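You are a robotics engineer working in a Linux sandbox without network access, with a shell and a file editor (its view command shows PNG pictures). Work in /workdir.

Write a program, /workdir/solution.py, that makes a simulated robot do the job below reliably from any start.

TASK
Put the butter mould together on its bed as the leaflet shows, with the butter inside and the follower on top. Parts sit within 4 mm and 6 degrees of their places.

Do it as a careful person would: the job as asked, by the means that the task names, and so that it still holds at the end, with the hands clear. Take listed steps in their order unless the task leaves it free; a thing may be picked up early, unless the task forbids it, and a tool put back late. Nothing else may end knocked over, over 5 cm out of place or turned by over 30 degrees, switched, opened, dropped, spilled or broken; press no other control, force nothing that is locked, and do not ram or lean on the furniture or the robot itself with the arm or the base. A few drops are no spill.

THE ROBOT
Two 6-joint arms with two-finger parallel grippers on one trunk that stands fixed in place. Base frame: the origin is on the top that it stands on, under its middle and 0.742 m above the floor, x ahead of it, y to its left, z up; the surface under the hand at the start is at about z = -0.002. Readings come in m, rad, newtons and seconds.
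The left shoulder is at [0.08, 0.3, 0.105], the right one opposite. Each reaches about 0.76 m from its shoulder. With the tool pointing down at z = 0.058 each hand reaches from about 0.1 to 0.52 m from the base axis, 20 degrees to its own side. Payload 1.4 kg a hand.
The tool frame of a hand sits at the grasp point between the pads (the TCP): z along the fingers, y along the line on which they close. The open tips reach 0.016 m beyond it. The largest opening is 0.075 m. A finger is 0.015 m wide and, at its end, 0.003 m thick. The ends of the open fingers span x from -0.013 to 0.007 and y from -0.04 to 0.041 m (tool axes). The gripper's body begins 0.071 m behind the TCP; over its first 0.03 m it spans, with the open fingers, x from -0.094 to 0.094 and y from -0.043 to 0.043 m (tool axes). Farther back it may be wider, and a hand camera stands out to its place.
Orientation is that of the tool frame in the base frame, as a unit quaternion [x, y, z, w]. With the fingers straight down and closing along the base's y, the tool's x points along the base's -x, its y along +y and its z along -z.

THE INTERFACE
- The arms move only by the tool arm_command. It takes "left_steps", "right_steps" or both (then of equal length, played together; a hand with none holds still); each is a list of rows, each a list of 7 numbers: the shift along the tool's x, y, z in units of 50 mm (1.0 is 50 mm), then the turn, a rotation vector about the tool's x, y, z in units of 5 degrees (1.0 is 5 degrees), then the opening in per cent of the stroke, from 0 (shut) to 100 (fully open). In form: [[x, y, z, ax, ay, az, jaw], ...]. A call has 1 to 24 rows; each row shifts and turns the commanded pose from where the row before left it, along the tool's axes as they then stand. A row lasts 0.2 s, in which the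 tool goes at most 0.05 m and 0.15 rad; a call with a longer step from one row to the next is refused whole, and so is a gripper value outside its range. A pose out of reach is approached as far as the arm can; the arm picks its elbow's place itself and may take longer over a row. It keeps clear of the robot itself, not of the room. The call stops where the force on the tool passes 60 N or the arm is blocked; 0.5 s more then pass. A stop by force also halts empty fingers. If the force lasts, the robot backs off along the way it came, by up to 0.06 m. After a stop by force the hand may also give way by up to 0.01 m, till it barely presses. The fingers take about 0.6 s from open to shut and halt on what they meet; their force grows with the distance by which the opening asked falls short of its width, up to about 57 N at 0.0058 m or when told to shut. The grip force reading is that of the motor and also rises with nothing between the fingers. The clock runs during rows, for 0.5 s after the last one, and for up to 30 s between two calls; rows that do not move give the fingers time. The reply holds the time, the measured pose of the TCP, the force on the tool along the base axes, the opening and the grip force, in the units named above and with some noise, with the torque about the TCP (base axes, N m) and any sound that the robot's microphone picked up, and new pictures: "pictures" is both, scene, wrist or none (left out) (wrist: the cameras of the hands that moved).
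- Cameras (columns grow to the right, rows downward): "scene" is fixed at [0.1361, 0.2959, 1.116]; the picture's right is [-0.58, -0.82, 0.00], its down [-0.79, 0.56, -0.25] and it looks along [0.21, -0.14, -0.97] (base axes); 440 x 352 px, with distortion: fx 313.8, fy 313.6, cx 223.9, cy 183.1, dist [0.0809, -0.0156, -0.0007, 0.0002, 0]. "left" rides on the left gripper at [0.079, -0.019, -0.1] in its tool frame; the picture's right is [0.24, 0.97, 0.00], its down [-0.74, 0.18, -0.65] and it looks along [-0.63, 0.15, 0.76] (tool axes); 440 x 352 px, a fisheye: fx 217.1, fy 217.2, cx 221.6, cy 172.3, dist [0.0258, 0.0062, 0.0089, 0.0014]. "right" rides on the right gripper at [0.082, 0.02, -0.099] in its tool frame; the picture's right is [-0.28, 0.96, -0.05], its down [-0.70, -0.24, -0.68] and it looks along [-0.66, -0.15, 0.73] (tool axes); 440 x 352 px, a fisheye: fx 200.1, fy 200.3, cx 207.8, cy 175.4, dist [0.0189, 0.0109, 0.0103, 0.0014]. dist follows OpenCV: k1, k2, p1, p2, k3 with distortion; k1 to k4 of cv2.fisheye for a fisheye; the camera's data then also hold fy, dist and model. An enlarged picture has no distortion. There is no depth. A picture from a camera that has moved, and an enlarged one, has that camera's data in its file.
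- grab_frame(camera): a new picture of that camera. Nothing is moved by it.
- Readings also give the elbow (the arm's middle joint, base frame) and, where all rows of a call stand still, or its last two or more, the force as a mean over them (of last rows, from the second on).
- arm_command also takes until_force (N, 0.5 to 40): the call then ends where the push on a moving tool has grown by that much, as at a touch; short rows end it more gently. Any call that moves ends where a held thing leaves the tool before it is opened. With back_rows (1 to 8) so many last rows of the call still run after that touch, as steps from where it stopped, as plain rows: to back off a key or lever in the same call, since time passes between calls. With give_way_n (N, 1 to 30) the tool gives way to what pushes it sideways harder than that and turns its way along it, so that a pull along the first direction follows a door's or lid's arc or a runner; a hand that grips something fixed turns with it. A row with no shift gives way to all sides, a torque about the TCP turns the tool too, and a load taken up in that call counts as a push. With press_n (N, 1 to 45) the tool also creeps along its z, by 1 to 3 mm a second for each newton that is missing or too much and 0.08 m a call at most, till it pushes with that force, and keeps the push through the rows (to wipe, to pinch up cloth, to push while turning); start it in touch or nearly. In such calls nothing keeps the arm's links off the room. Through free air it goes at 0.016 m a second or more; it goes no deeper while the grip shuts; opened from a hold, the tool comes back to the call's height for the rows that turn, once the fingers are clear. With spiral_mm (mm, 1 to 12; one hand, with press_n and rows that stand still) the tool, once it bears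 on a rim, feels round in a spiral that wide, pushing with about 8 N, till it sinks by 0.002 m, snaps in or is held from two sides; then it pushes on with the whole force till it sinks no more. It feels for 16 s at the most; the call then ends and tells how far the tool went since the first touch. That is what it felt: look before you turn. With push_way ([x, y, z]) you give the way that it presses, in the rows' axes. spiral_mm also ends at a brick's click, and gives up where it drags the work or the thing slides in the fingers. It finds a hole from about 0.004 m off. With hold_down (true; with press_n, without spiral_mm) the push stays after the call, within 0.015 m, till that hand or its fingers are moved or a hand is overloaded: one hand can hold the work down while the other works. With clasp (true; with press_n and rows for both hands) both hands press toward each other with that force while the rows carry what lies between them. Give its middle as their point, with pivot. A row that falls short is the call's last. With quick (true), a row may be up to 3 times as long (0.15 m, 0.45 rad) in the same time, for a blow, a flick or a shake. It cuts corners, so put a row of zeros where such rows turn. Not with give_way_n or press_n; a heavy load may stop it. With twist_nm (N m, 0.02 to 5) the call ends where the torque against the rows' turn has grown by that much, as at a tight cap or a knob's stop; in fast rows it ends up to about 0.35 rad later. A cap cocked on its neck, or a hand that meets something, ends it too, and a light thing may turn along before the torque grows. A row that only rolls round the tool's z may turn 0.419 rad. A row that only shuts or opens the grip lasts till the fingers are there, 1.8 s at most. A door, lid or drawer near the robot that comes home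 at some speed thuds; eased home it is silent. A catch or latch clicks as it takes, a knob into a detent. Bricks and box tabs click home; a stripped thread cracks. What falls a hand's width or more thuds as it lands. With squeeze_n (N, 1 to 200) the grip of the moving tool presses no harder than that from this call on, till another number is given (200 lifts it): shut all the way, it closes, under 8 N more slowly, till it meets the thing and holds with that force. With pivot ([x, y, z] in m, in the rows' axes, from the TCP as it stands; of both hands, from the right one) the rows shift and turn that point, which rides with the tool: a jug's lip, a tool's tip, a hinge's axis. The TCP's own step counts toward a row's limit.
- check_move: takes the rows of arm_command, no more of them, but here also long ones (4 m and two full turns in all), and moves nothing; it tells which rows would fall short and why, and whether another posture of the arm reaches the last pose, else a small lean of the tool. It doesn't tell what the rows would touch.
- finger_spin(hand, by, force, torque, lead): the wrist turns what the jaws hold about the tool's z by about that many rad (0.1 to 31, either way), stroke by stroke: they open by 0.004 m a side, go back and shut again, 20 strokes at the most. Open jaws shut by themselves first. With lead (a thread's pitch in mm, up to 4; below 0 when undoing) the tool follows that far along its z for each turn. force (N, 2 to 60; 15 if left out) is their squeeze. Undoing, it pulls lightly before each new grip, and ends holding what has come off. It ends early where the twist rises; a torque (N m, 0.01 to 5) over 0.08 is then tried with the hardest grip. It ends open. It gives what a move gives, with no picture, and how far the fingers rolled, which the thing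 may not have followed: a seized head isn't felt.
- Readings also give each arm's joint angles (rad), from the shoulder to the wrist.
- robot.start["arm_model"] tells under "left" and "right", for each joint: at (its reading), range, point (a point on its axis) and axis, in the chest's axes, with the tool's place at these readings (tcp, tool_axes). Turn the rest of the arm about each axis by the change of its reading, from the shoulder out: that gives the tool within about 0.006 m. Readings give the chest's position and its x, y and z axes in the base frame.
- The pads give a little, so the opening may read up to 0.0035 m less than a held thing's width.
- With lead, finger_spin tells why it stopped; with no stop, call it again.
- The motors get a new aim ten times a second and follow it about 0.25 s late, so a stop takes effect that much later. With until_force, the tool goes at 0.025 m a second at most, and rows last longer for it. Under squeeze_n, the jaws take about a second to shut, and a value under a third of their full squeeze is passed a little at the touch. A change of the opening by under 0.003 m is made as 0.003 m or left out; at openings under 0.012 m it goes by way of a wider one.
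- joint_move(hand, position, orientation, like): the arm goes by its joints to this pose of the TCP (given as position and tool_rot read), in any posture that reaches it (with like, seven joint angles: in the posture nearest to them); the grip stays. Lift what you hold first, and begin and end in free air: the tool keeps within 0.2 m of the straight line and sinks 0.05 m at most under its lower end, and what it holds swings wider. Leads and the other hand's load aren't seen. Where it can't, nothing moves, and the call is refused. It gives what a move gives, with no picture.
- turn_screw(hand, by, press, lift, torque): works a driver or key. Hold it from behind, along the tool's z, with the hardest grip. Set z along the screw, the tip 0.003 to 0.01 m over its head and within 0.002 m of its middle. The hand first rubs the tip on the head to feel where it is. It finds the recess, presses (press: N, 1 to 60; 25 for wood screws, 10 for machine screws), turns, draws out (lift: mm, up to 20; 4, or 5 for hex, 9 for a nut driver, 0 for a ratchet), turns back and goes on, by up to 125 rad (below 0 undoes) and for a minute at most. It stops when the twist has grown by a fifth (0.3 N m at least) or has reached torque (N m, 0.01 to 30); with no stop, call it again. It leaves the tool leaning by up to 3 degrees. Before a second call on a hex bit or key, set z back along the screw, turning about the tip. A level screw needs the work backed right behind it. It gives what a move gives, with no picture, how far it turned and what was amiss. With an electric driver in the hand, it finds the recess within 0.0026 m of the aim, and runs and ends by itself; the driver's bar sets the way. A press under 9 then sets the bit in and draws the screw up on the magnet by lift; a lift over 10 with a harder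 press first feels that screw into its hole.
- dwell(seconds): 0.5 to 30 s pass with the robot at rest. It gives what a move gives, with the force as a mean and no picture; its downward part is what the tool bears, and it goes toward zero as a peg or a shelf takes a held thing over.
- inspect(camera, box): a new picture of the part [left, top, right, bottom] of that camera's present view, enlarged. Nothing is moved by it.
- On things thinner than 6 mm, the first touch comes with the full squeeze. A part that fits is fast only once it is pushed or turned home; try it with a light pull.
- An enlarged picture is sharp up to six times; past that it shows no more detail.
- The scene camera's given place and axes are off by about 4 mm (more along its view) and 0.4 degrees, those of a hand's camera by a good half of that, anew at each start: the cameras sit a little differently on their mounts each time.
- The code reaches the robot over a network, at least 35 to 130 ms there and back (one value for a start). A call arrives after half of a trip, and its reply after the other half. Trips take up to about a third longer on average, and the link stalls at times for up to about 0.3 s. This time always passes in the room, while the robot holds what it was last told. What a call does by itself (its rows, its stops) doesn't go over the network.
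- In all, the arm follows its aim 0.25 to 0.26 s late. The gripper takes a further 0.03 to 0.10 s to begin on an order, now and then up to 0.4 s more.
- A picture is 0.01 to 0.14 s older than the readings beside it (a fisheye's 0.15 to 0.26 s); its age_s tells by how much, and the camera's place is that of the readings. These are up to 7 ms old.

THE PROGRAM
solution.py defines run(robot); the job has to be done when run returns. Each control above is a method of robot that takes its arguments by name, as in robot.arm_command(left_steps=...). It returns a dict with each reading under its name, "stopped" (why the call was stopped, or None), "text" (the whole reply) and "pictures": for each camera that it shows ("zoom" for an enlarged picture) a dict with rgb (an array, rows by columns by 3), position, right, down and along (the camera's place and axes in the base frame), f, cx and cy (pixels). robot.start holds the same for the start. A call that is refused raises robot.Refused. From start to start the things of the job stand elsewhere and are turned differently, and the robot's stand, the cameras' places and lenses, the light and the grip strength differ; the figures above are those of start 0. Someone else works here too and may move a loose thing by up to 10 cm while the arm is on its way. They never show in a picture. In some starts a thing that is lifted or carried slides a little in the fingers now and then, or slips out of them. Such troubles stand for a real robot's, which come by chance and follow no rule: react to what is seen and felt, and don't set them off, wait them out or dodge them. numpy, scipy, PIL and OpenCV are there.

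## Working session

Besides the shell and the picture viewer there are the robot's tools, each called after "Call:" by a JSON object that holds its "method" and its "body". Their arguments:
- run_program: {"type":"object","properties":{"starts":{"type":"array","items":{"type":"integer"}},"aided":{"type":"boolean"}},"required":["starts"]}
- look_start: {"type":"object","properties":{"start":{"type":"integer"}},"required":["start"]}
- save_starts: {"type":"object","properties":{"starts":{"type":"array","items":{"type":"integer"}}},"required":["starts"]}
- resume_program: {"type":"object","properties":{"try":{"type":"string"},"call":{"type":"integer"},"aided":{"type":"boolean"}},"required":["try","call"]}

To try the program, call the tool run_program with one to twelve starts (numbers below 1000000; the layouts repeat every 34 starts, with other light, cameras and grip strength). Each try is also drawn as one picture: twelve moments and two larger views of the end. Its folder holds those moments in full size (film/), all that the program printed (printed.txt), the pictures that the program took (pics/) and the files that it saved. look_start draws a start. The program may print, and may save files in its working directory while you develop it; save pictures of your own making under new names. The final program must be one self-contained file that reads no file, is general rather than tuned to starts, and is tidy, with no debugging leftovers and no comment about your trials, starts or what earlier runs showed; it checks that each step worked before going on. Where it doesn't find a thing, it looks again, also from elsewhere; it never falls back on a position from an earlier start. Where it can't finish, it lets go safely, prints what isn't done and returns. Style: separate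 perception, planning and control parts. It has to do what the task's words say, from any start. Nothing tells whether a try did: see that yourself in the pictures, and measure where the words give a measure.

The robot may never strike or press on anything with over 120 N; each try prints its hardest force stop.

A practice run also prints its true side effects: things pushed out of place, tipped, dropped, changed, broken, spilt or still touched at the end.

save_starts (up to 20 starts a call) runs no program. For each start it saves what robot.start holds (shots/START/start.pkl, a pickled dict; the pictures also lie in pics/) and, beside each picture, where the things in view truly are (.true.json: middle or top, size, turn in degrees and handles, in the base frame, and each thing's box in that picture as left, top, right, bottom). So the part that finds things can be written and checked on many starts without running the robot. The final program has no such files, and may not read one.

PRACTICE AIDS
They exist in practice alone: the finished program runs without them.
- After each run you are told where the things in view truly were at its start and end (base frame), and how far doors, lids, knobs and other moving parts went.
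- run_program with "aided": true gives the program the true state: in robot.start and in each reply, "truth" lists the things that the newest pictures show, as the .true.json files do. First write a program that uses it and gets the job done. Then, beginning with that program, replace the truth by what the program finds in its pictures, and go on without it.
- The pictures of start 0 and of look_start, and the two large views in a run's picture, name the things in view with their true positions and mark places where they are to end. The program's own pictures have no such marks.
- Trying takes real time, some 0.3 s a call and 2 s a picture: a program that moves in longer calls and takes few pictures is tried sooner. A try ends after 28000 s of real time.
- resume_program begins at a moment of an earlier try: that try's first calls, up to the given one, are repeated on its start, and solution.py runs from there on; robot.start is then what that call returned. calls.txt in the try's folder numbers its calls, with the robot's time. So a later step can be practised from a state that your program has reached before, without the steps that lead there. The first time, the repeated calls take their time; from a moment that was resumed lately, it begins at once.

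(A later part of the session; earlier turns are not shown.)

Call:
{"method": "run_program", "body": {"starts": [345,353,366,379,377,398,404,388,391], "aided": true}}

```text
start 345: the program ran to its end; ended at 1560 s after 1417 calls; force stops 0; side effects: none; picture: runs/052_start345/film.png
truly, at the start (base frame, m): long mould side middle [0.5, -0.03, 0.03], turned -84.0 degrees; short mould end middle [0.431, 0.019, 0.025], turned 96.0 degrees; tie bar middle [0.477, -0.229, 0.003], turned 50.0 degrees; brass pin middle [0.162, -0.123, -0.002], turned -119.0 degrees; long mould side middle [0.551, -0.025, 0.03], turned -84.0 degrees; short mould end middle [0.443, -0.092, 0.025], turned 96.0 degrees; tie bar middle [0.406, -0.312, 0.003], turned -106.0 degrees; brass pin middle [0.191, -0.314, -0.002], turned 164.0 degrees; butter pat middle [0.233, 0.228, 0.014], turned -22.0 degrees; knobbed follower middle [0.14, 0.022, 0.018], turned 79.0 degrees; marble slab middle [0.387, 0.192, -0.005], turned -70.0 degrees; butter mould leaflet middle [0.633, 0.335, 0.113], turned -93.0 degrees; pin holder middle [0.151, -0.174, 0.007], turned -66.0 degrees; board holder middle [0.494, -0.03, 0.0], turned -84.0 degrees; buttermilk jug middle [0.707, -0.498, 0.096], turned 117.0 degrees
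truly, at the end (base frame, m): long mould side middle [0.253, -0.038, 0.039], turned -87.0 degrees; short mould end middle [0.294, -0.095, 0.043], turned 3.0 degrees; tie bar middle [0.287, 0.047, 0.048], turned -88.0 degrees; brass pin middle [0.344, 0.048, 0.034], turned 103.0 degrees; long mould side middle [0.329, -0.035, 0.039], turned 93.0 degrees; short mould end middle [0.289, 0.022, 0.043], turned 3.0 degrees; tie bar middle [0.294, -0.12, 0.048], turned -87.0 degrees; brass pin middle [0.351, -0.118, 0.034], turned 50.0 degrees; butter pat middle [0.287, -0.036, 0.037], turned -87.0 degrees; knobbed follower middle [0.291, -0.036, 0.087], turned -87.0 degrees; pin holder middle [0.151, -0.177, 0.007], turned -66.0 degrees; board holder middle [0.494, -0.03, 0.0], turned -84.0 degrees; marble slab middle [0.387, 0.192, -0.005], turned -70.0 degrees; butter mould leaflet middle [0.633, 0.335, 0.113], turned -93.0 degrees
The mould is put together.

start 353: the program ran to its end; ended at 1331 s after 902 calls; force stops 0; side effects: none; picture: runs/052_start353/film.png
truly, at the start (base frame, m): long mould side middle [0.523, 0.079, 0.038], turned -131.0 degrees; short mould end middle [0.513, 0.164, 0.034], turned 48.0 degrees; tie bar middle [0.355, -0.011, 0.012], turned -120.0 degrees; brass pin middle [0.193, 0.206, 0.006], turned 23.0 degrees; long mould side middle [0.562, 0.045, 0.038], turned -132.0 degrees; short mould end middle [0.438, 0.079, 0.034], turned 48.0 degrees; tie bar middle [0.241, -0.149, 0.012], turned -127.0 degrees; brass pin middle [0.104, 0.199, 0.006], turned 161.0 degrees; butter pat middle [0.563, 0.351, 0.031], turned -107.0 degrees; knobbed follower middle [0.278, 0.404, 0.027], turned 156.0 degrees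; buttermilk jug middle [0.392, -0.43, 0.104], turned 42.0 degrees; marble slab middle [0.56, 0.337, 0.003], turned -112.0 degrees; board holder middle [0.519, 0.083, 0.009], turned -132.0 degrees; pin holder middle [0.153, 0.093, 0.016], turned -105.0 degrees; butter mould leaflet middle [0.827, 0.383, 0.13], turned -128.0 degrees
truly, at the end (base frame, m): long mould side middle [0.335, 0.237, 0.048], turned -126.0 degrees; short mould end middle [0.4, 0.263, 0.052], turned -36.0 degrees; tie bar middle [0.414, 0.285, 0.057], turned -126.0 degrees; brass pin middle [0.362, 0.112, 0.043], turned -163.0 degrees; long mould side middle [0.396, 0.192, 0.048], turned 54.0 degrees; short mould end middle [0.33, 0.166, 0.052], turned -36.0 degrees; tie bar middle [0.316, 0.146, 0.057], turned -126.0 degrees; brass pin middle [0.102, 0.201, 0.006], turned 162.0 degrees; butter pat middle [0.563, 0.351, 0.031], turned -107.0 degrees; knobbed follower middle [0.278, 0.404, 0.027], turned 156.0 degrees; buttermilk jug middle [0.392, -0.43, 0.104], turned 42.0 degrees; marble slab middle [0.56, 0.337, 0.003], turned -112.0 degrees; pin holder middle [0.155, 0.095, 0.016], turned -109.0 degrees
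894 Trouble('the right hand is held up')
Not in place: pin, butter, follower.

start 366: the program ran to its end; ended at 1166 s after 1109 calls; force stops 0; side effects: bm butter broken; picture: runs/052_start366/film.png
truly, at the start (base frame, m): long mould side middle [0.477, 0.156, 0.04], turned -121.0 degrees; short mould end middle [0.452, 0.239, 0.035], turned 58.0 degrees; tie bar middle [0.266, 0.053, 0.012], turned 44.0 degrees; brass pin middle [0.154, 0.336, 0.007], turned -85.0 degrees; long mould side middle [0.522, 0.128, 0.04], turned -122.0 degrees; short mould end middle [0.391, 0.14, 0.035], turned 58.0 degrees; tie bar middle [0.2, -0.08, 0.012], turned 146.0 degrees; brass pin middle [0.042, 0.128, 0.007], turned -95.0 degrees; butter pat middle [0.565, 0.35, 0.03], turned 67.0 degrees; knobbed follower middle [0.313, 0.481, 0.027], turned 166.0 degrees; buttermilk jug middle [0.257, -0.461, 0.105], turned 120.0 degrees; pin holder middle [0.135, 0.14, 0.016], turned -90.0 degrees; board holder middle [0.472, 0.159, 0.009], turned -122.0 degrees; marble slab middle [0.589, 0.415, 0.004], turned -175.0 degrees
truly, at the end (base frame, m): long mould side middle [0.283, 0.285, 0.049], turned -128.0 degrees; short mould end middle [0.276, 0.212, 0.053], turned -38.0 degrees; tie bar middle [0.26, 0.193, 0.059], turned -128.0 degrees; brass pin middle [0.307, 0.157, 0.044], turned -98.0 degrees; long mould side middle [0.345, 0.237, 0.049], turned 52.0 degrees; short mould end middle [0.351, 0.309, 0.053], turned -38.0 degrees; tie bar middle [0.365, 0.331, 0.059], turned -128.0 degrees; brass pin middle [0.412, 0.294, 0.044], turned 106.0 degrees; knobbed follower middle [0.314, 0.261, 0.099], turned 52.0 degrees; buttermilk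 jug middle [0.257, -0.461, 0.105], turned 120.0 degrees; marble slab middle [0.589, 0.415, 0.004], turned -175.0 degrees; board holder middle [0.472, 0.159, 0.009], turned -122.0 degrees; pin holder middle [0.135, 0.14, 0.016], turned -90.0 degrees
The mould is put together.

start 379: the program ran to its end; ended at 1391 s after 1182 calls; force stops 0; side effects: bm butter broken; picture: runs/052_start379/film.png
truly, at the start (base frame, m): long mould side middle [0.5, -0.03, 0.03], turned -84.0 degrees; short mould end middle [0.431, 0.019, 0.025], turned 96.0 degrees; tie bar middle [0.477, -0.229, 0.003], turned 50.0 degrees; brass pin middle [0.16, -0.122, -0.002], turned -118.0 degrees; long mould side middle [0.551, -0.025, 0.03], turned -84.0 degrees; short mould end middle [0.443, -0.092, 0.025], turned 96.0 degrees; tie bar middle [0.406, -0.312, 0.003], turned -106.0 degrees; brass pin middle [0.191, -0.313, -0.002], turned 164.0 degrees; butter pat middle [0.233, 0.228, 0.014], turned -22.0 degrees; knobbed follower middle [0.14, 0.022, 0.018], turned 79.0 degrees; marble slab middle [0.387, 0.192, -0.005], turned -70.0 degrees; butter mould leaflet middle [0.633, 0.335, 0.113], turned -93.0 degrees; pin holder middle [0.151, -0.174, 0.007], turned -66.0 degrees; board holder middle [0.494, -0.03, 0.0], turned -84.0 degrees; buttermilk jug middle [0.707, -0.498, 0.096], turned 117.0 degrees
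truly, at the end (base frame, m): long mould side middle [0.329, -0.035, 0.039], turned 93.0 degrees; short mould end middle [0.29, 0.022, 0.043], turned -177.0 degrees; tie bar middle [0.288, 0.046, 0.048], turned -88.0 degrees; brass pin middle [0.345, 0.049, 0.034], turned 148.0 degrees; long mould side middle [0.254, -0.038, 0.039], turned -88.0 degrees; short mould end middle [0.295, -0.096, 0.043], turned 2.0 degrees; tie bar middle [0.294, -0.12, 0.048], turned -88.0 degrees; brass pin middle [0.351, -0.118, 0.034], turned 60.0 degrees; butter pat middle [0.288, -0.037, 0.037], turned -90.0 degrees; knobbed follower middle [0.291, -0.038, 0.087], turned 93.0 degrees; pin holder middle [0.151, -0.175, 0.007], turned -66.0 degrees; marble slab middle [0.387, 0.192, -0.005], turned -70.0 degrees; board holder middle [0.493, -0.031, 0.0], turned -84.0 degrees; butter mould leaflet middle [0.633, 0.335, 0.113], turned -93.0 degrees
The mould is put together.

start 377: the program ran to its end; ended at 1048 s after 990 calls; force stops 0; side effects: bm butter broken; picture: runs/052_start377/film.png
truly, at the start (base frame, m): long mould side middle [0.465, 0.093, 0.032], turned -98.0 degrees; short mould end middle [0.409, 0.159, 0.028], turned -98.0 degrees; tie bar middle [0.395, -0.252, 0.005], turned -83.0 degrees; brass pin middle [0.4, -0.158, -0.001], turned 79.0 degrees; long mould side middle [0.518, 0.086, 0.032], turned -98.0 degrees; short mould end middle [0.393, 0.044, 0.028], turned 82.0 degrees; tie bar middle [0.422, -0.079, 0.005], turned 75.0 degrees; brass pin middle [0.25, -0.069, -0.001], turned 73.0 degrees; butter pat middle [0.448, 0.305, 0.024], turned -100.0 degrees; knobbed follower middle [0.308, 0.368, 0.02], turned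 -72.0 degrees; marble slab middle [0.427, 0.369, -0.004], turned -100.0 degrees; buttermilk jug middle [0.542, -0.431, 0.097], turned 55.0 degrees; board holder middle [0.459, 0.094, 0.002], turned -98.0 degrees; butter mould leaflet middle [0.722, 0.387, 0.123], turned -99.0 degrees; pin holder middle [0.123, -0.028, 0.015], turned -104.0 degrees
truly, at the end (base frame, m): long mould side middle [0.245, 0.14, 0.042], turned -104.0 degrees; short mould end middle [0.298, 0.19, 0.046], turned -14.0 degrees; tie bar middle [0.261, 0.047, 0.051], turned -105.0 degrees; brass pin middle [0.36, 0.199, 0.037], turned 25.0 degrees; long mould side middle [0.32, 0.122, 0.042], turned 75.0 degrees; short mould end middle [0.267, 0.072, 0.046], turned 166.0 degrees; tie bar middle [0.303, 0.215, 0.051], turned -104.0 degrees; brass pin middle [0.318, 0.032, 0.037], turned 117.0 degrees; knobbed follower middle [0.282, 0.13, 0.092], turned -105.0 degrees; marble slab middle [0.427, 0.369, -0.004], turned -100.0 degrees; buttermilk jug middle [0.542, -0.431, 0.097], turned 55.0 degrees; pin holder middle [0.123, -0.028, 0.015], turned -104.0 degrees
The mould is put together.

start 398: the program ran to its end; ended at 1033 s after 985 calls; force stops 0; side effects: none; picture: runs/052_start398/film.png
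truly, at the start (base frame, m): long mould side middle [0.572, -0.258, 0.035], turned -83.0 degrees; short mould end middle [0.508, -0.214, 0.031], turned 97.0 degrees; tie bar middle [0.184, -0.17, 0.011], turned 97.0 degrees; brass pin middle [0.173, -0.424, 0.006], turned -161.0 degrees; long mould side middle [0.618, -0.252, 0.035], turned -83.0 degrees; short mould end middle [0.521, -0.316, 0.031], turned 97.0 degrees; tie bar middle [0.527, -0.521, 0.011], turned 142.0 degrees; brass pin middle [0.38, -0.422, 0.006], turned 30.0 degrees; butter pat middle [0.381, 0.151, 0.021], turned 60.0 degrees; knobbed follower middle [0.151, -0.056, 0.024], turned -119.0 degrees; pin holder middle [0.293, -0.434, 0.015], turned -79.0 degrees; butter mould leaflet middle [0.589, 0.181, 0.136], turned -87.0 degrees; marble slab middle [0.365, 0.01, 0.004], turned -96.0 degrees
truly, at the end (base frame, m): long mould side middle [0.304, -0.221, 0.044], turned -80.0 degrees; short mould end middle [0.347, -0.268, 0.047], turned 10.0 degrees; tie bar middle [0.351, -0.29, 0.052], turned -80.0 degrees; brass pin middle [0.374, -0.129, 0.039], turned 18.0 degrees; long mould side middle [0.371, -0.209, 0.044], turned 100.0 degrees; short mould end middle [0.328, -0.161, 0.047], turned -170.0 degrees; tie bar middle [0.323, -0.139, 0.052], turned -80.0 degrees; brass pin middle [0.402, -0.281, 0.039], turned 68.0 degrees; butter pat middle [0.336, -0.214, 0.042], turned 101.0 degrees; knobbed follower middle [0.337, -0.214, 0.088], turned 100.0 degrees; pin holder middle [0.293, -0.434, 0.015], turned -79.0 degrees; board holder middle [0.561, -0.259, 0.008], turned -82.0 degrees; marble slab middle [0.365, 0.01, 0.004], turned -96.0 degrees; butter mould leaflet middle [0.589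, 0.181, 0.136], turned -87.0 degrees
The mould is put together.

start 404: the program ran to its end; ended at 1149 s after 1085 calls; force stops 0; side effects: none; picture: runs/052_start404/film.png
truly, at the start (base frame, m): long mould side middle [0.292, -0.208, 0.038], turned 171.0 degrees; short mould end middle [0.36, -0.152, 0.033], turned -9.0 degrees; tie bar middle [0.223, 0.159, 0.01], turned -51.0 degrees; brass pin middle [0.428, 0.159, 0.005], turned 50.0 degrees; long mould side middle [0.284, -0.26, 0.038], turned 171.0 degrees; short mould end middle [0.245, -0.134, 0.033], turned -9.0 degrees; tie bar middle [0.064, -0.107, 0.01], turned 178.0 degrees; brass pin middle [0.453, 0.116, 0.005], turned 162.0 degrees; butter pat middle [0.629, -0.17, 0.028], turned 78.0 degrees; knobbed follower middle [0.504, 0.053, 0.026], turned 90.0 degrees; board holder middle [0.293, -0.202, 0.007], turned 171.0 degrees; marble slab middle [0.557, -0.116, 0.002], turned 126.0 degrees; butter mould leaflet middle [0.644, -0.364, 0.133], turned 161.0 degrees; pin holder middle [0.118, 0.025, 0.045], turned -39.0 degrees
truly, at the end (base frame, m): long mould side middle [0.325, 0.02, 0.047], turned 172.0 degrees; short mould end middle [0.379, -0.029, 0.051], turned 82.0 degrees; tie bar middle [0.234, -0.005, 0.057], turned 172.0 degrees; brass pin middle [0.226, -0.064, 0.042], turned -42.0 degrees; long mould side middle [0.314, -0.058, 0.047], turned -8.0 degrees; short mould end middle [0.258, -0.011, 0.051], turned 82.0 degrees; tie bar middle [0.405, -0.031, 0.057], turned 172.0 degrees; brass pin middle [0.398, -0.09, 0.042], turned 26.0 degrees; knobbed follower middle [0.318, -0.019, 0.097], turned 172.0 degrees; board holder middle [0.293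, -0.202, 0.007], turned 171.0 degrees; marble slab middle [0.554, -0.112, 0.002], turned 127.0 degrees; butter mould leaflet middle [0.644, -0.364, 0.133], turned 161.0 degrees; pin holder middle [0.118, 0.026, 0.045], turned 141.0 degrees
The mould is put together.

start 388: the program ran to its end; ended at 957 s after 908 calls; force stops 0; side effects: none; picture: runs/052_start388/film.png
truly, at the start (base frame, m): long mould side middle [0.473, 0.101, 0.036], turned -140.0 degrees; short mould end middle [0.476, 0.19, 0.032], turned -138.0 degrees; tie bar middle [0.504, -0.045, 0.008], turned -61.0 degrees; brass pin middle [0.158, 0.034, 0.003], turned -36.0 degrees; long mould side middle [0.507, 0.06, 0.036], turned -140.0 degrees; short mould end middle [0.385, 0.115, 0.032], turned 40.0 degrees; tie bar middle [0.291, -0.05, 0.008], turned -23.0 degrees; butter pat middle [0.279, 0.383, 0.02], turned 41.0 degrees; knobbed follower middle [0.328, 0.525, 0.024], turned -9.0 degrees; board holder middle [0.469, 0.106, 0.005], turned -140.0 degrees; marble slab middle [0.612, 0.378, -0.001], turned -132.0 degrees; pin holder middle [0.177, 0.15, 0.012], turned -141.0 degrees; buttermilk jug middle [0.18, -0.42, 0.1], turned 29.0 degrees; butter mould leaflet middle [0.791, 0.272, 0.118], turned -143.0 degrees
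truly, at the end (base frame, m): long mould side middle [0.328, 0.274, 0.045], turned -138.0 degrees; short mould end middle [0.308, 0.203, 0.05], turned 132.0 degrees; tie bar middle [0.42, 0.304, 0.055], turned -138.0 degrees; brass pin middle [0.33, 0.142, 0.04], turned -176.0 degrees; long mould side middle [0.381, 0.215, 0.045], turned 42.0 degrees; short mould end middle [0.4, 0.287, 0.05], turned -48.0 degrees; tie bar middle [0.29, 0.186, 0.055], turned -138.0 degrees; brass pin middle [0.459, 0.259, 0.04], turned 47.0 degrees; knobbed follower middle [0.354, 0.245, 0.096], turned -138.0 degrees; buttermilk jug middle [0.18, -0.42, 0.1], turned 29.0 degrees; pin holder middle [0.177, 0.15, 0.012], turned -141.0 degrees; marble slab middle [0.612, 0.378, -0.001], turned -132.0 degrees
The mould is put together.

start 391: the program ran to its end; ended at 1043 s after 971 calls; force stops 0; side effects: none; picture: runs/052_start391/film.png
truly, at the start (base frame, m): long mould side middle [0.371, -0.112, 0.038], turned -169.0 degrees; short mould end middle [0.415, -0.037, 0.034], turned 11.0 degrees; tie bar middle [0.144, -0.185, 0.01], turned -143.0 degrees; brass pin middle [0.232, 0.243, 0.005], turned -121.0 degrees; long mould side middle [0.381, -0.164, 0.038], turned -169.0 degrees; short mould end middle [0.301, -0.059, 0.034], turned 11.0 degrees; tie bar middle [0.467, -0.264, 0.01], turned 146.0 degrees; brass pin middle [0.321, 0.228, 0.005], turned 154.0 degrees; butter pat middle [0.42, 0.265, 0.022], turned -132.0 degrees; knobbed follower middle [0.569, 0.213, 0.026], turned 80.0 degrees; board holder middle [0.37, -0.106, 0.007], turned -169.0 degrees; pin holder middle [0.111, 0.114, 0.021], turned -128.0 degrees; butter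 mould leaflet middle [0.758, -0.193, 0.123], turned -167.0 degrees; marble slab middle [0.652, 0.04, 0.002], turned 155.0 degrees
truly, at the end (base frame, m): long mould side middle [0.328, 0.103, 0.047], turned -168.0 degrees; short mould end middle [0.276, 0.053, 0.052], turned 101.0 degrees; tie bar middle [0.251, 0.047, 0.057], turned -168.0 degrees; brass pin middle [0.262, -0.01, 0.042], turned -166.0 degrees; long mould side middle [0.344, 0.027, 0.047], turned 12.0 degrees; short mould end middle [0.396, 0.078, 0.052], turned -78.0 degrees; tie bar middle [0.42, 0.084, 0.057], turned -168.0 degrees; brass pin middle [0.432, 0.027, 0.042], turned 120.0 degrees; knobbed follower middle [0.336, 0.066, 0.097], turned 12.0 degrees; board holder middle [0.37, -0.106, 0.007], turned -169.0 degrees
The mould is put together.
```

```bash
cd /workdir && rm -rf runs/052*/pics; for s in 366 379 377 345 398 404 388 391; do echo == $s; awk '/LEG butter/{f=1} f' runs/052_start$s/log.txt | grep -E "pinch|STOPPED|TROUBLE|LEG|placed|released|SOUND|PUSH" | cut -c1-130; done
```

```text
== 366
886 1803 LEG butter left 1.31 <-1.8 0.0 50.1 177.3 0.0 31.3> <567.4 351.9 3.8 5.9 -3.5 67.3> <315.4 258.3 54.2 0.0 0.0 52.5>
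912 1837 pinch 55.97 2.40 54.40 1.10
918 1845 STOPPED stopped in row 1 (left hand): the held thing left the tool; the commanded pose is now the measured one
918 1845 TROUBLE stopped in row 1 (left hand): the held thing left the tool; the commanded pose is now the measured one
951 1879 LEG butter left 2.56 <-5.9 0.0 50.9 0.0 140.0 0.0> <563.6 345.7 2.9 6.0 -3.7 69.9> <315.4 258.3 54.2 0.0 0.0 52.5>
975 1915 pinch 55.50 3.40 49.30 3.17
1004 1952 placed butter True [0.04 -0.98 -0.38] 0.93
1010 1960 released butter [[[-1.03 -4.16 0.10] 0.64]]
1010 1961 LEG follower left 0.17 <1.2 -2.1 55.2 -151.1 87.3 13.2> <313.5 479.1 -2.6 0.1 0.1 -13.6> <315.7 258.1 71.1 -0.0 -0.0 -12
1057 2039 placed follower True [-0.14 -0.32 0.36] 0.27
1062 2046 released follower [[[0.00 -0.32 1.39] 1.41]]
== 379
829 1903 LEG butter left 4.03 <0.4 -0.0 44.4 -0.0 -170.0 -0.0> <226.0 230.7 -3.6 2.2 -0.1 -21.6> <200.0 170.0 -3.4 0.0 0.0 0.0>
851 1933 pinch 53.51 2.40 45.50 4.90
877 1967 placed butter True [-0.04 -0.26 0.50] 0.14
883 1974 released butter []
883 1974 LEG butter left 1.47 <-3.7 0.0 47.6 0.0 160.0 0.0> <199.6 161.6 -2.4 -1.3 0.2 -0.2> <283.6 -32.8 55.2 0.0 0.0 -87.5>
908 2009 pinch 50.40 2.40 44.60 3.09
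933 2051 placed butter True [-2.96 -0.43 -0.04] 0.94
939 2059 released butter [[[-0.62 1.62 0.14] 1.48]]
939 2060 LEG follower right 0.16 <3.7 -0.0 52.6 -177.3 0.0 31.3> <133.1 25.2 -2.9 -0.5 -1.0 -100.7> <283.2 -32.8 67.3 0.0 0.0 -87.
985 2135 placed follower True [0.06 -0.91 1.44] 0.34
991 2143 released follower [[[0.76 -1.11 -0.08] 0.30]]
1030 2210 TROUBLE the hands cannot get at what comes next
1078 2291 TROUBLE the hands cannot get at what comes next
1126 2370 TROUBLE the hands cannot get at what comes next
== 377
694 1369 LEG butter left 1.16 <0.4 -0.0 49.8 -0.0 -170.0 -0.0> <442.8 304.4 2.8 0.1 -0.1 -100.4> <279.0 131.4 51.8 0.0 0.0 75.6>
721 1407 pinch 55.33 2.40 55.40 0.60
730 1417 pinch 55.33 2.40 54.10 1.57
742 1434 released butter []
742 1435 LEG butter left 1.16 <0.4 -0.0 49.8 -0.0 -170.0 -0.0> <443.5 304.3 3.0 -0.3 0.1 -100.8> <279.0 131.4 51.8 0.0 0.0 75.6>
762 1461 pinch 55.33 2.80 55.40 0.68
771 1471 pinch 55.33 2.80 55.40 0.61
780 1481 pinch 55.33 2.80 54.70 0.82
782 1484 STOPPED stopped in row 5 (left hand): the held thing left the tool; the commanded pose is now the measured one
782 1484 TROUBLE stopped in row 5 (left hand): the held thing left the tool; the commanded pose is now the measured one
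820 1542 LEG butter left 1.72 <-0.4 0.0 49.8 179.3 -0.0 15.7> <438.7 298.0 3.0 6.9 5.9 -100.3> <279.0 131.4 51.8 -0.0 -0.0 -104.4>
846 1583 pinch 55.33 3.40 48.60 3.02
877 1646 placed butter True [0.07 -1.56 -0.36] 2.43
883 1659 released butter [[[1.52 -5.14 0.03] 0.14]]
883 1660 LEG follower left 0.12 <-1.2 -2.1 54.7 -85.6 148.2 7.5> <303.8 365.9 -4.6 0.1 0.0 -71.9> <279.4 131.3 68.5 -0.0 -0.0 -104
938 1763 placed follower True [0.20 0.24 -0.25] 0.88
944 1773 released follower [[[0.46 0.40 0.39] 0.39]]
== 345
958 2215 LEG butter left 4.00 <-1.0 0.0 44.4 0.0 180.0 0.0> <227.1 226.0 -3.5 -0.2 0.1 -21.7> <140.0 110.0 -4.3 -0.0 -0.0 -105.0>
980 2241 pinch 53.57 2.40 54.00 0.65
989 2250 pinch 53.57 2.40 53.50 1.10
990 2252 STOPPED stopped in row 5 (left hand): the held thing left the tool; the commanded pose is now the measured one
990 2252 TROUBLE stopped in row 5 (left hand): the held thing left the tool; the commanded pose is now the measured one
1027 2286 LEG butter left 4.58 <2.4 -0.0 51.2 -179.3 0.0 15.7> <229.0 225.5 -4.4 -0.7 -4.7 158.2> <284.6 -36.9 50.3 0.0 0.0 92.4>
1050 2316 pinch 53.57 2.80 51.80 1.85
1056 2323 STOPPED stopped in row 1 (left hand): the held thing left the tool; the commanded pose is now the measured one
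1056 2323 TROUBLE stopped in row 1 (left hand): the held thing left the tool; the commanded pose is now the measured one
1090 2353 LEG butter left 5.56 <-0.4 0.0 44.4 179.3 0.0 15.7> <230.5 235.3 -3.7 -1.0 -5.0 153.3> <170.0 140.0 -4.3 -0.0 -0.0 -120.
1112 2382 pinch 53.57 4.00 52.40 1.94
1121 2390 pinch 53.57 4.00 52.90 1.47
1130 2399 pinch 53.57 4.00 53.20 1.06
1132 2401 STOPPED stopped in row 5 (left hand): the held thing left the tool; the commanded pose is now the measured one
1132 2401 TROUBLE stopped in row 5 (left hand): the held thing left the tool; the commanded pose is now the measured one
1171 2434 LEG butter left 6.79 <1.8 0.0 44.2 -0.0 -160.0 -0.0> <231.3 233.7 -3.3 0.6 0.2 -26.6> <170.0 170.0 -4.3 0.0 0.0 45.0>
1191 2460 pinch 53.57 4.00 52.10 1.70
1200 2469 pinch 53.57 4.00 52.70 1.36
1209 2477 pinch 53.57 4.00 52.40 1.74
1211 2480 STOPPED stopped in row 5 (left hand): the held thing left the tool; the commanded pose is now the measured one
1211 2480 TROUBLE stopped in row 5 (left hand): the held thing left the tool; the commanded pose is now the measured one
1243 2508 LEG butter left 6.30 <-2.4 0.0 51.2 0.0 170.0 0.0> <239.0 233.6 -3.6 0.2 0.3 -24.5> <284.6 -36.9 50.3 0.0 0.0 -87.6>
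1267 2539 pinch 53.57 4.00 48.30 3.34
1304 2591 placed butter True [0.23 -0.02 -0.20] 1.22
1310 2599 released butter [[[-1.99 -5.70 0.34] 0.44]]
1310 2599 LEG follower right 0.14 <2.1 -1.2 53.2 -170.8 45.8 14.9> <260.7 -280.8 -4.2 -0.3 -0.2 -85.6> <284.2 -36.9 66.5 0.0 0.0 -
1363 2669 placed follower True [-0.53 -0.37 -0.00] 0.37
1369 2677 released follower [[[-0.21 -0.62 -0.26] 0.44]]
== 398
819 1526 LEG butter right 2.28 <4.9 -0.0 44.4 -173.9 0.0 46.6> <376.4 160.4 -5.3 1.4 1.7 -119.6> <332.7 -212.8 50.2 0.0 0.0 -79.5>
839 1556 pinch 50.34 2.40 48.50 0.77
848 1565 pinch 49.27 2.40 47.30 1.99
880 1620 placed butter True [-2.76 -1.02 -0.04] 2.26
886 1637 released butter [[[0.12 -1.16 0.16] 0.60]]
886 1639 LEG follower right 0.10 <-1.2 -2.1 50.4 -85.6 148.2 7.5> <142.7 -51.9 -4.2 -0.5 -0.3 61.1> <332.3 -212.9 61.6 0.0 0.0 -79
932 1726 placed follower True [-0.77 0.27 -0.08] 1.07
937 1733 released follower [[[-1.04 0.20 0.39] 1.13]]
== 404
762 1532 LEG butter right 10.76 <0.4 -5.4 41.6 2.5 -167.8 -28.1> <626.8 -167.5 1.9 1.6 4.6 -101.9> <320.0 170.0 -3.4 0.0 0.0 -45.0
781 1566 STOPPED stopped in row 6 (right hand): the held thing left the tool; the commanded pose is now the measured one
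781 1566 TROUBLE stopped in row 6 (right hand): the held thing left the tool; the commanded pose is now the measured one
843 1669 TROUBLE the butter is not where it was
912 1769 LEG butter right 4.78 <5.9 -0.0 47.4 -169.1 0.0 61.6> <657.4 -181.0 -3.2 -0.8 4.7 -158.1> <318.7 -19.2 57.4 0.0 0.0 171.8
936 1798 pinch 55.54 2.80 53.90 1.64
969 1849 placed butter True [-0.39 -2.61 -0.06] 0.25
975 1859 released butter [[[-0.70 -1.98 0.09] 0.32]]
975 1860 LEG follower left 0.77 <4.9 -0.0 53.6 -173.9 0.0 46.6> <502.6 53.4 -3.4 0.5 -0.3 90.6> <318.8 -18.8 70.0 0.0 0.0 171.8>
1032 1933 placed follower True [1.08 0.12 0.27] 0.40
1038 1941 released follower [[[1.23 0.05 -0.05] 0.23]]
== 388
489 981 LEG butter left 0.00 <1.0 -0.0 46.4 180.0 -0.0 0.0> <279.8 384.5 -3.8 0.1 -0.1 -138.5> <230.1 -40.0 -4.3 0.1 -0.1 -138.5>
512 1013 pinch 56.49 2.40 54.80 1.50
537 1057 placed butter True [-0.21 0.66 -0.07] 0.61
543 1064 released butter []
543 1066 LEG bar right 3.32 <-3.4 0.0 20.5 0.0 170.0 0.0> <453.3 -75.6 -6.4 -0.4 -0.7 30.1> <276.7 3.3 -4.4 0.0 0.0 -45.0>
586 1136 placed bar True [-0.50 -0.33 -0.06] 0.51
592 1143 released bar []
592 1144 LEG bar left 0.63 <-10.2 0.0 21.4 0.0 150.0 0.0> <275.9 2.7 -5.4 -2.1 0.6 -45.0> <378.8 350.1 43.4 0.0 0.0 -47.7>
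651 1237 placed bar True [0.54 0.20 0.31] 0.49
657 1247 released bar [[[0.47 -0.46 0.83] 1.49]]
657 1249 LEG pin right 3.25 <8.2 0.0 5.9 -0.0 -120.0 -0.0> <145.9 15.7 6.7 37.9 -76.2 43.2> <331.1 142.7 93.2 0.4 1.5 -62.7>
698 1337 placed pin True [0.32 1.31 -0.03] 0.12
704 1350 released pin [[[-0.21 0.63 0.19] 0.33]]
704 1351 LEG pin left 3.71 <8.0 -2.1 5.7 -156.3 20.6 72.9> <193.2 233.7 6.0 -78.5 -52.6 -89.9> <460.5 260.3 93.2 1.7 -1.0 147.3>
742 1413 placed pin True [0.20 0.33 -0.18] 0.36
747 1419 released pin [[[0.43 0.68 1.10] 0.69]]
747 1420 LEG butter left 1.20 <-2.4 0.0 50.3 0.0 170.0 0.0> <170.0 -67.3 -3.9 1.8 -0.2 -4.0> <355.4 246.0 53.2 0.0 0.0 42.3>
776 1463 pinch 56.30 2.40 52.80 2.66
804 1517 placed butter True [-0.40 -0.18 0.34] 0.40
810 1534 released butter [[[-0.14 -1.96 0.58] 3.03]]
810 1535 LEG follower left 0.17 <1.8 -3.2 55.1 -145.6 84.0 25.7> <328.2 527.9 -4.5 0.6 -0.2 -8.5> <355.1 246.3 70.2 -0.0 -0.0 -137
858 1619 placed follower True [0.60 -0.31 0.91] 0.94
864 1636 released follower [[[0.10 -1.13 -0.01] 0.52]]
== 391
746 1501 LEG butter left 1.36 <-3.7 0.0 49.2 0.0 160.0 0.0> <475.7 232.8 -1.7 -0.0 -0.0 47.2> <333.6 61.7 59.0 0.0 0.0 11.9>
766 1529 pinch 55.66 2.40 50.60 2.92
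794 1588 placed butter True [1.03 -0.56 0.94] 0.37
800 1598 released butter [[[1.62 2.42 0.19] 2.27]]
800 1598 LEG follower left 0.39 <-0.0 -4.9 53.7 -110.4 110.4 29.6> <568.0 209.8 -2.1 0.5 -0.5 -100.1> <333.5 62.1 71.6 -0.0 -0.0 -
847 1678 placed follower True [-0.08 -0.67 -0.31] 0.21
852 1689 released follower [[[-0.35 -1.00 -0.09] 0.30]]
891 1767 PUSH end 4.64 right 3.07
918 1814 PUSH end 3.63 right 2.97
```

```bash
cd /workdir && ls -lt dev/h_*.py | head; for r in 031 032 033 034 035 036 037 038 039 040 041 042 043 044 045 047 048 049; do for d in runs/${r}_*; do echo "$d $(wc -l < $d/log.txt) $(wc -l < $d/printed.txt)"; done; done
```

```text
-rw-r--r-- 1 agent agent 1411 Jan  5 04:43 dev/h_wedge.py
-rw-r--r-- 1 agent agent 1212 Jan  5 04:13 dev/h_lift.py
-rw-r--r-- 1 agent agent 1268 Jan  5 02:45 dev/h_sq.py
-rw-r--r-- 1 agent agent  835 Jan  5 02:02 dev/h_pre.py
-rw-r--r-- 1 agent agent  914 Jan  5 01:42 dev/h_id.py
-rw-r--r-- 1 agent agent 1380 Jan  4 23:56 dev/h_map.py
-rw-r--r-- 1 agent agent  487 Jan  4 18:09 dev/h_drop.py
-rw-r--r-- 1 agent agent  725 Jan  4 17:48 dev/h_short.py
-rw-r--r-- 1 agent agent 1174 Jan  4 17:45 dev/h_chk.py
-rw-r--r-- 1 agent agent 1331 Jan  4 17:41 dev/h_fric.py
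runs/031_start343 70 5
runs/031_start351 71 5
runs/031_start365 61 10
runs/031_start371 68 5
runs/032_start343 69 1
runs/032_start351 61 1
runs/032_start365 66 1
runs/033_start343 110 1
runs/033_start351 105 1
runs/033_start365 110 1
runs/034_start343 138 1
runs/034_start351 138 1
runs/034_start365 139 1
runs/035_start343 131 1
runs/035_start351 132 1
runs/035_start365 133 1
runs/036_start343 254 1
runs/036_start351 255 1
runs/036_start365 258 1
runs/037_start343 227 1
runs/037_start351 226 1
runs/037_start365 231 1
runs/038_start365 33 1
runs/039_start343 229 1
runs/039_start351 212 1
runs/039_start365 199 1
runs/040_start351 59 1
runs/041_start351 20 1
runs/042_start343 213 1
runs/042_start351 58 2
runs/042_start365 217 1
runs/043_start343 233 1
runs/043_start356 351 1
runs/043_start365 243 1
runs/043_start371 238 1
runs/044_start343 227 1
runs/044_start365 222 1
runs/044_start371 225 1
runs/045_start343 104 1
runs/045_start365 102 1
runs/045_start371 100 1
runs/047_start345 260 1
runs/048_start345 232 1
runs/049_start345 60 2
```

```bash
cd /workdir && cat dev/h_sq.py dev/h_pre.py dev/h_id.py; for r in 031_start343 033_start343 034_start343 035_start343 036_start343 037_start343 039_start343; do echo == $r; grep -vE "marks|swept|steer|look|glide|travel|route|follow" runs/$r/log.txt | cut -c1-150 | sed -n '2,9p'; done
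```

```text
H=job.hands;S=job.scene
while not S.of_kind('butter'): H.explore()
p=S.of_kind('butter')[0];leg=job.planner.carry(p,job.mould.ways_in(p));arm=H.arms[leg.limb];w=leg.width/MM;h=leg.limb.hand
class Done(Exception): pass
op=lambda: leg.limb.stance.opening/MM
F=lambda: REC.last[h+'_finger_force']
def go(x,n=2,**k):
    arm.jaw=float(min(100,100*x*MM/WIDEST))
    try: arm.play([arm.aim]*n,**k)
    except Trouble: o.append('L')
def trial(sq):
    global w,o
    j0=arm.jaw;T=leg.limb.tool;o=[]
    for k in range(22):
        o.append('|');go(w+13,1,squeeze_n=200)
        U=T@shift(y=.0012*(-1)**k)@turn(z=1.5*DEG*(-1)**(k//2));arm.glide(U)
        for d in (1.0,1.9,1.9,1.9,1.9):
            go(w-d+9,2,squeeze_n=200);p=w+9-op()
            go(0,7,squeeze_n=2)
            if op()>w+1: o.append('again');go(0,4)
            o.append('%.0f>%.0f/%.0f'%(10*p,10*(w-op()),F()))
            W=op()+np.interp(F(),(0,2.8,4.6,8.7,20),(0,1.4,2.2,3.1,4))
            if W<w-1.2:
                if F()<.7: go(0,10);W=op()+np.interp(F(),(0,2.8,4.6,8.7,20),(0,1.4,2.2,3.1,4))
                o.append('DENT%.1f'%(w-W));w=W
    debug('SQ',*o)
    go(75)
    raise Done
arm.shut=trial
try:
    while not H.grasp(leg): leg=job.planner.carry(p,job.mould.ways_in(p))
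except Done: pass
H=job.hands;S=job.scene
while not S.of_kind('butter'): H.explore()
p=S.of_kind('butter')[0];leg=job.planner.carry(p,job.mould.ways_in(p));arm=H.arms[leg.limb];w=leg.width;h=leg.limb.hand
class Done(Exception): pass
def trial(sq):
    job.leg=leg;debug_save('ck',job,S.kit)
    r=REC.check_move(**{h+'_steps':[[0,0,0,0,0,0,90]]});debug('SQ',list(r),r['text'][:300])
    r=REC.grab_frame(camera='scene');debug('SQ',list(r),r['text'][:300])
    r=REC.inspect(camera=h,box=[100,100,200,180]);debug('SQ',list(r),r['text'][:300])
    arm.jaw=0;arm.play([arm.aim],squeeze_n=4);debug('SQ',REC.last['text'].replace('\n',' ; '))
    raise Done
arm.shut=trial
import pickle
Arm.__getstate__=lambda s:{k:v for k,v in s.__dict__.items() if k!='shut'}
try:
    while not H.grasp(leg): leg=job.planner.carry(p,job.mould.ways_in(p))
except Done: pass
H=job.hands;L=H.limbs['left'];arm=H.arms[L]
op=lambda: L.stance.opening/MM
def go(x,n=2,**k):
    arm.jaw=float(100*x*MM/WIDEST);arm.play([arm.aim]*n,**k)
for s in (200,4):
    go(70,squeeze_n=s)
    for d in (0.7,1.1,1.4,1.7,2.0,2.4,2.8,3.2,3.6,4.2,5,6.5):
        go(70);o=['%.1f:'%op()]
        for k in range(6):
            a=op();go(a-d,1+k%2);o.append('%.1f'%(a-op()))
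        o.append('up')
        for k in range(2):
            a=op();go(a+d,1+k%2);o.append('%.1f'%(a-op()))
        debug('SQ',s,d,*o)
for s in (1,2,4,7):
  for x in (70,68.7):
    go(x,squeeze_n=200);o=['%.1f:'%op()];t=REC.t
    r=REC.arm_command(left_steps=[[0,0,.02,0,0,0,0]],squeeze_n=s)
    for k in range(14):
        o.append('%.2f/%.1f/%.0f'%(r['time']-t,r['left_grip_width']/MM,r['left_finger_force']))
        r=REC.grab_frame(camera='scene')
        if 'left_grip_width' not in r: r=REC.dwell(seconds=.5)
    debug('SQ',s,*o)
== 031_start343
43 43 aim [0.64 [0.47 8.54 11.06 -2.88 -2.59 -3.27]]
43 44 aim [0.63 [1.44 0.49 0.01 0.15 0.06 -0.06]]
43 44 aim [0.62 [0.89 0.61 -0.10 0.02 -0.03 0.01]]
43 45 aim [0.64 [10.02 2.35 0.76 -1.40 -0.68 -1.60]]
43 46 aim [0.64 [0.43 8.55 11.09 -2.88 -2.59 -3.27]]
43 47 aim [0.65 [-5.87 2.40 -5.06 0.14 0.10 -0.39]]
43 59 found holder 1.84
43 61 found leaflet [1.37] 0.98
== 033_start343
43 35 aim [0.64 [0.30 8.64 11.46 -2.87 -2.64 -3.30]]
43 35 aim [0.63 [1.49 0.53 0.08 0.14 0.06 -0.06]]
43 36 aim [0.63 [0.91 0.68 -0.07 0.03 -0.03 0.01]]
43 36 aim [0.64 [10.44 2.85 0.69 -1.37 -0.77 -1.62]]
43 37 aim [0.64 [0.27 8.63 11.47 -2.87 -2.64 -3.30]]
43 37 aim [0.65 [-5.17 2.36 -5.26 0.20 0.11 -0.33]]
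43 46 found holder 1.83
43 48 found leaflet [1.38] 0.98
== 034_start343
43 39 aim [0.63 [0.67 8.50 10.96 -2.88 -2.58 -3.31]]
43 39 aim [0.63 [1.49 0.52 0.02 0.15 0.05 -0.06]]
43 40 aim [0.62 [0.95 0.64 -0.11 0.03 -0.04 0.01]]
43 40 aim [0.64 [10.02 2.44 0.81 -1.39 -0.68 -1.59]]
43 41 aim [0.63 [0.67 8.50 10.95 -2.88 -2.58 -3.31]]
43 41 aim [0.65 [-5.83 2.94 -5.19 0.19 -0.01 -0.22]]
43 49 found holder 1.83
43 51 found leaflet [1.37] 0.98
== 035_start343
43 35 aim [0.64 [0.27 8.63 11.47 -2.87 -2.64 -3.30]]
43 35 aim [0.63 [1.50 0.54 0.09 0.14 0.06 -0.06]]
43 36 aim [0.63 [0.91 0.69 -0.07 0.03 -0.03 0.01]]
43 36 aim [0.64 [10.47 2.87 0.69 -1.37 -0.78 -1.62]]
43 37 aim [0.64 [0.26 8.63 11.47 -2.87 -2.64 -3.30]]
43 37 aim [0.65 [-3.49 3.14 -4.69 0.12 0.00 -0.01]]
43 47 found holder 1.80
43 48 found leaflet [1.38] 0.98
== 036_start343
43 39 aim [0.63 [0.20 8.40 11.06 -2.84 -2.62 -3.32]]
43 40 aim [0.63 [1.51 0.52 0.11 0.15 0.05 -0.06]]
43 40 aim [0.63 [0.92 0.71 -0.05 0.03 -0.03 0.01]]
43 40 aim [0.64 [10.12 2.87 0.70 -1.42 -0.71 -1.67]]
43 41 aim [0.63 [0.21 8.40 11.07 -2.84 -2.62 -3.32]]
43 41 aim [0.65 [-5.48 1.92 -4.67 0.06 0.16 -0.30]]
43 50 found holder 1.84
43 51 found leaflet [1.37] 0.98
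== 037_start343
43 38 aim [0.64 [0.30 8.64 11.45 -2.86 -2.64 -3.30]]
43 39 aim [0.63 [1.49 0.53 0.09 0.14 0.06 -0.06]]
43 39 aim [0.62 [0.94 0.64 -0.09 0.03 -0.04 0.01]]
43 40 aim [0.64 [10.43 2.85 0.70 -1.37 -0.77 -1.62]]
43 40 aim [0.64 [0.28 8.63 11.48 -2.87 -2.64 -3.30]]
43 40 aim [0.65 [-5.10 2.41 -5.06 0.14 0.00 -0.25]]
43 49 found holder 1.84
43 50 found leaflet [1.38] 0.98
== 039_start343
43 49 aim [0.64 [0.36 8.73 11.23 -2.98 -2.69 -3.27]]
43 49 aim [0.63 [1.49 0.55 0.10 0.15 0.06 -0.06]]
43 50 aim [0.62 [0.91 0.69 -0.08 0.03 -0.03 0.01]]
43 50 aim [0.64 [9.99 2.30 0.67 -1.39 -0.68 -1.60]]
43 51 aim [0.64 [0.35 8.73 11.22 -2.98 -2.69 -3.27]]
43 51 aim [0.65 [-5.98 1.70 -4.97 0.25 0.05 -0.36]]
43 61 found holder 1.84
43 63 found leaflet [1.38] 0.98
```

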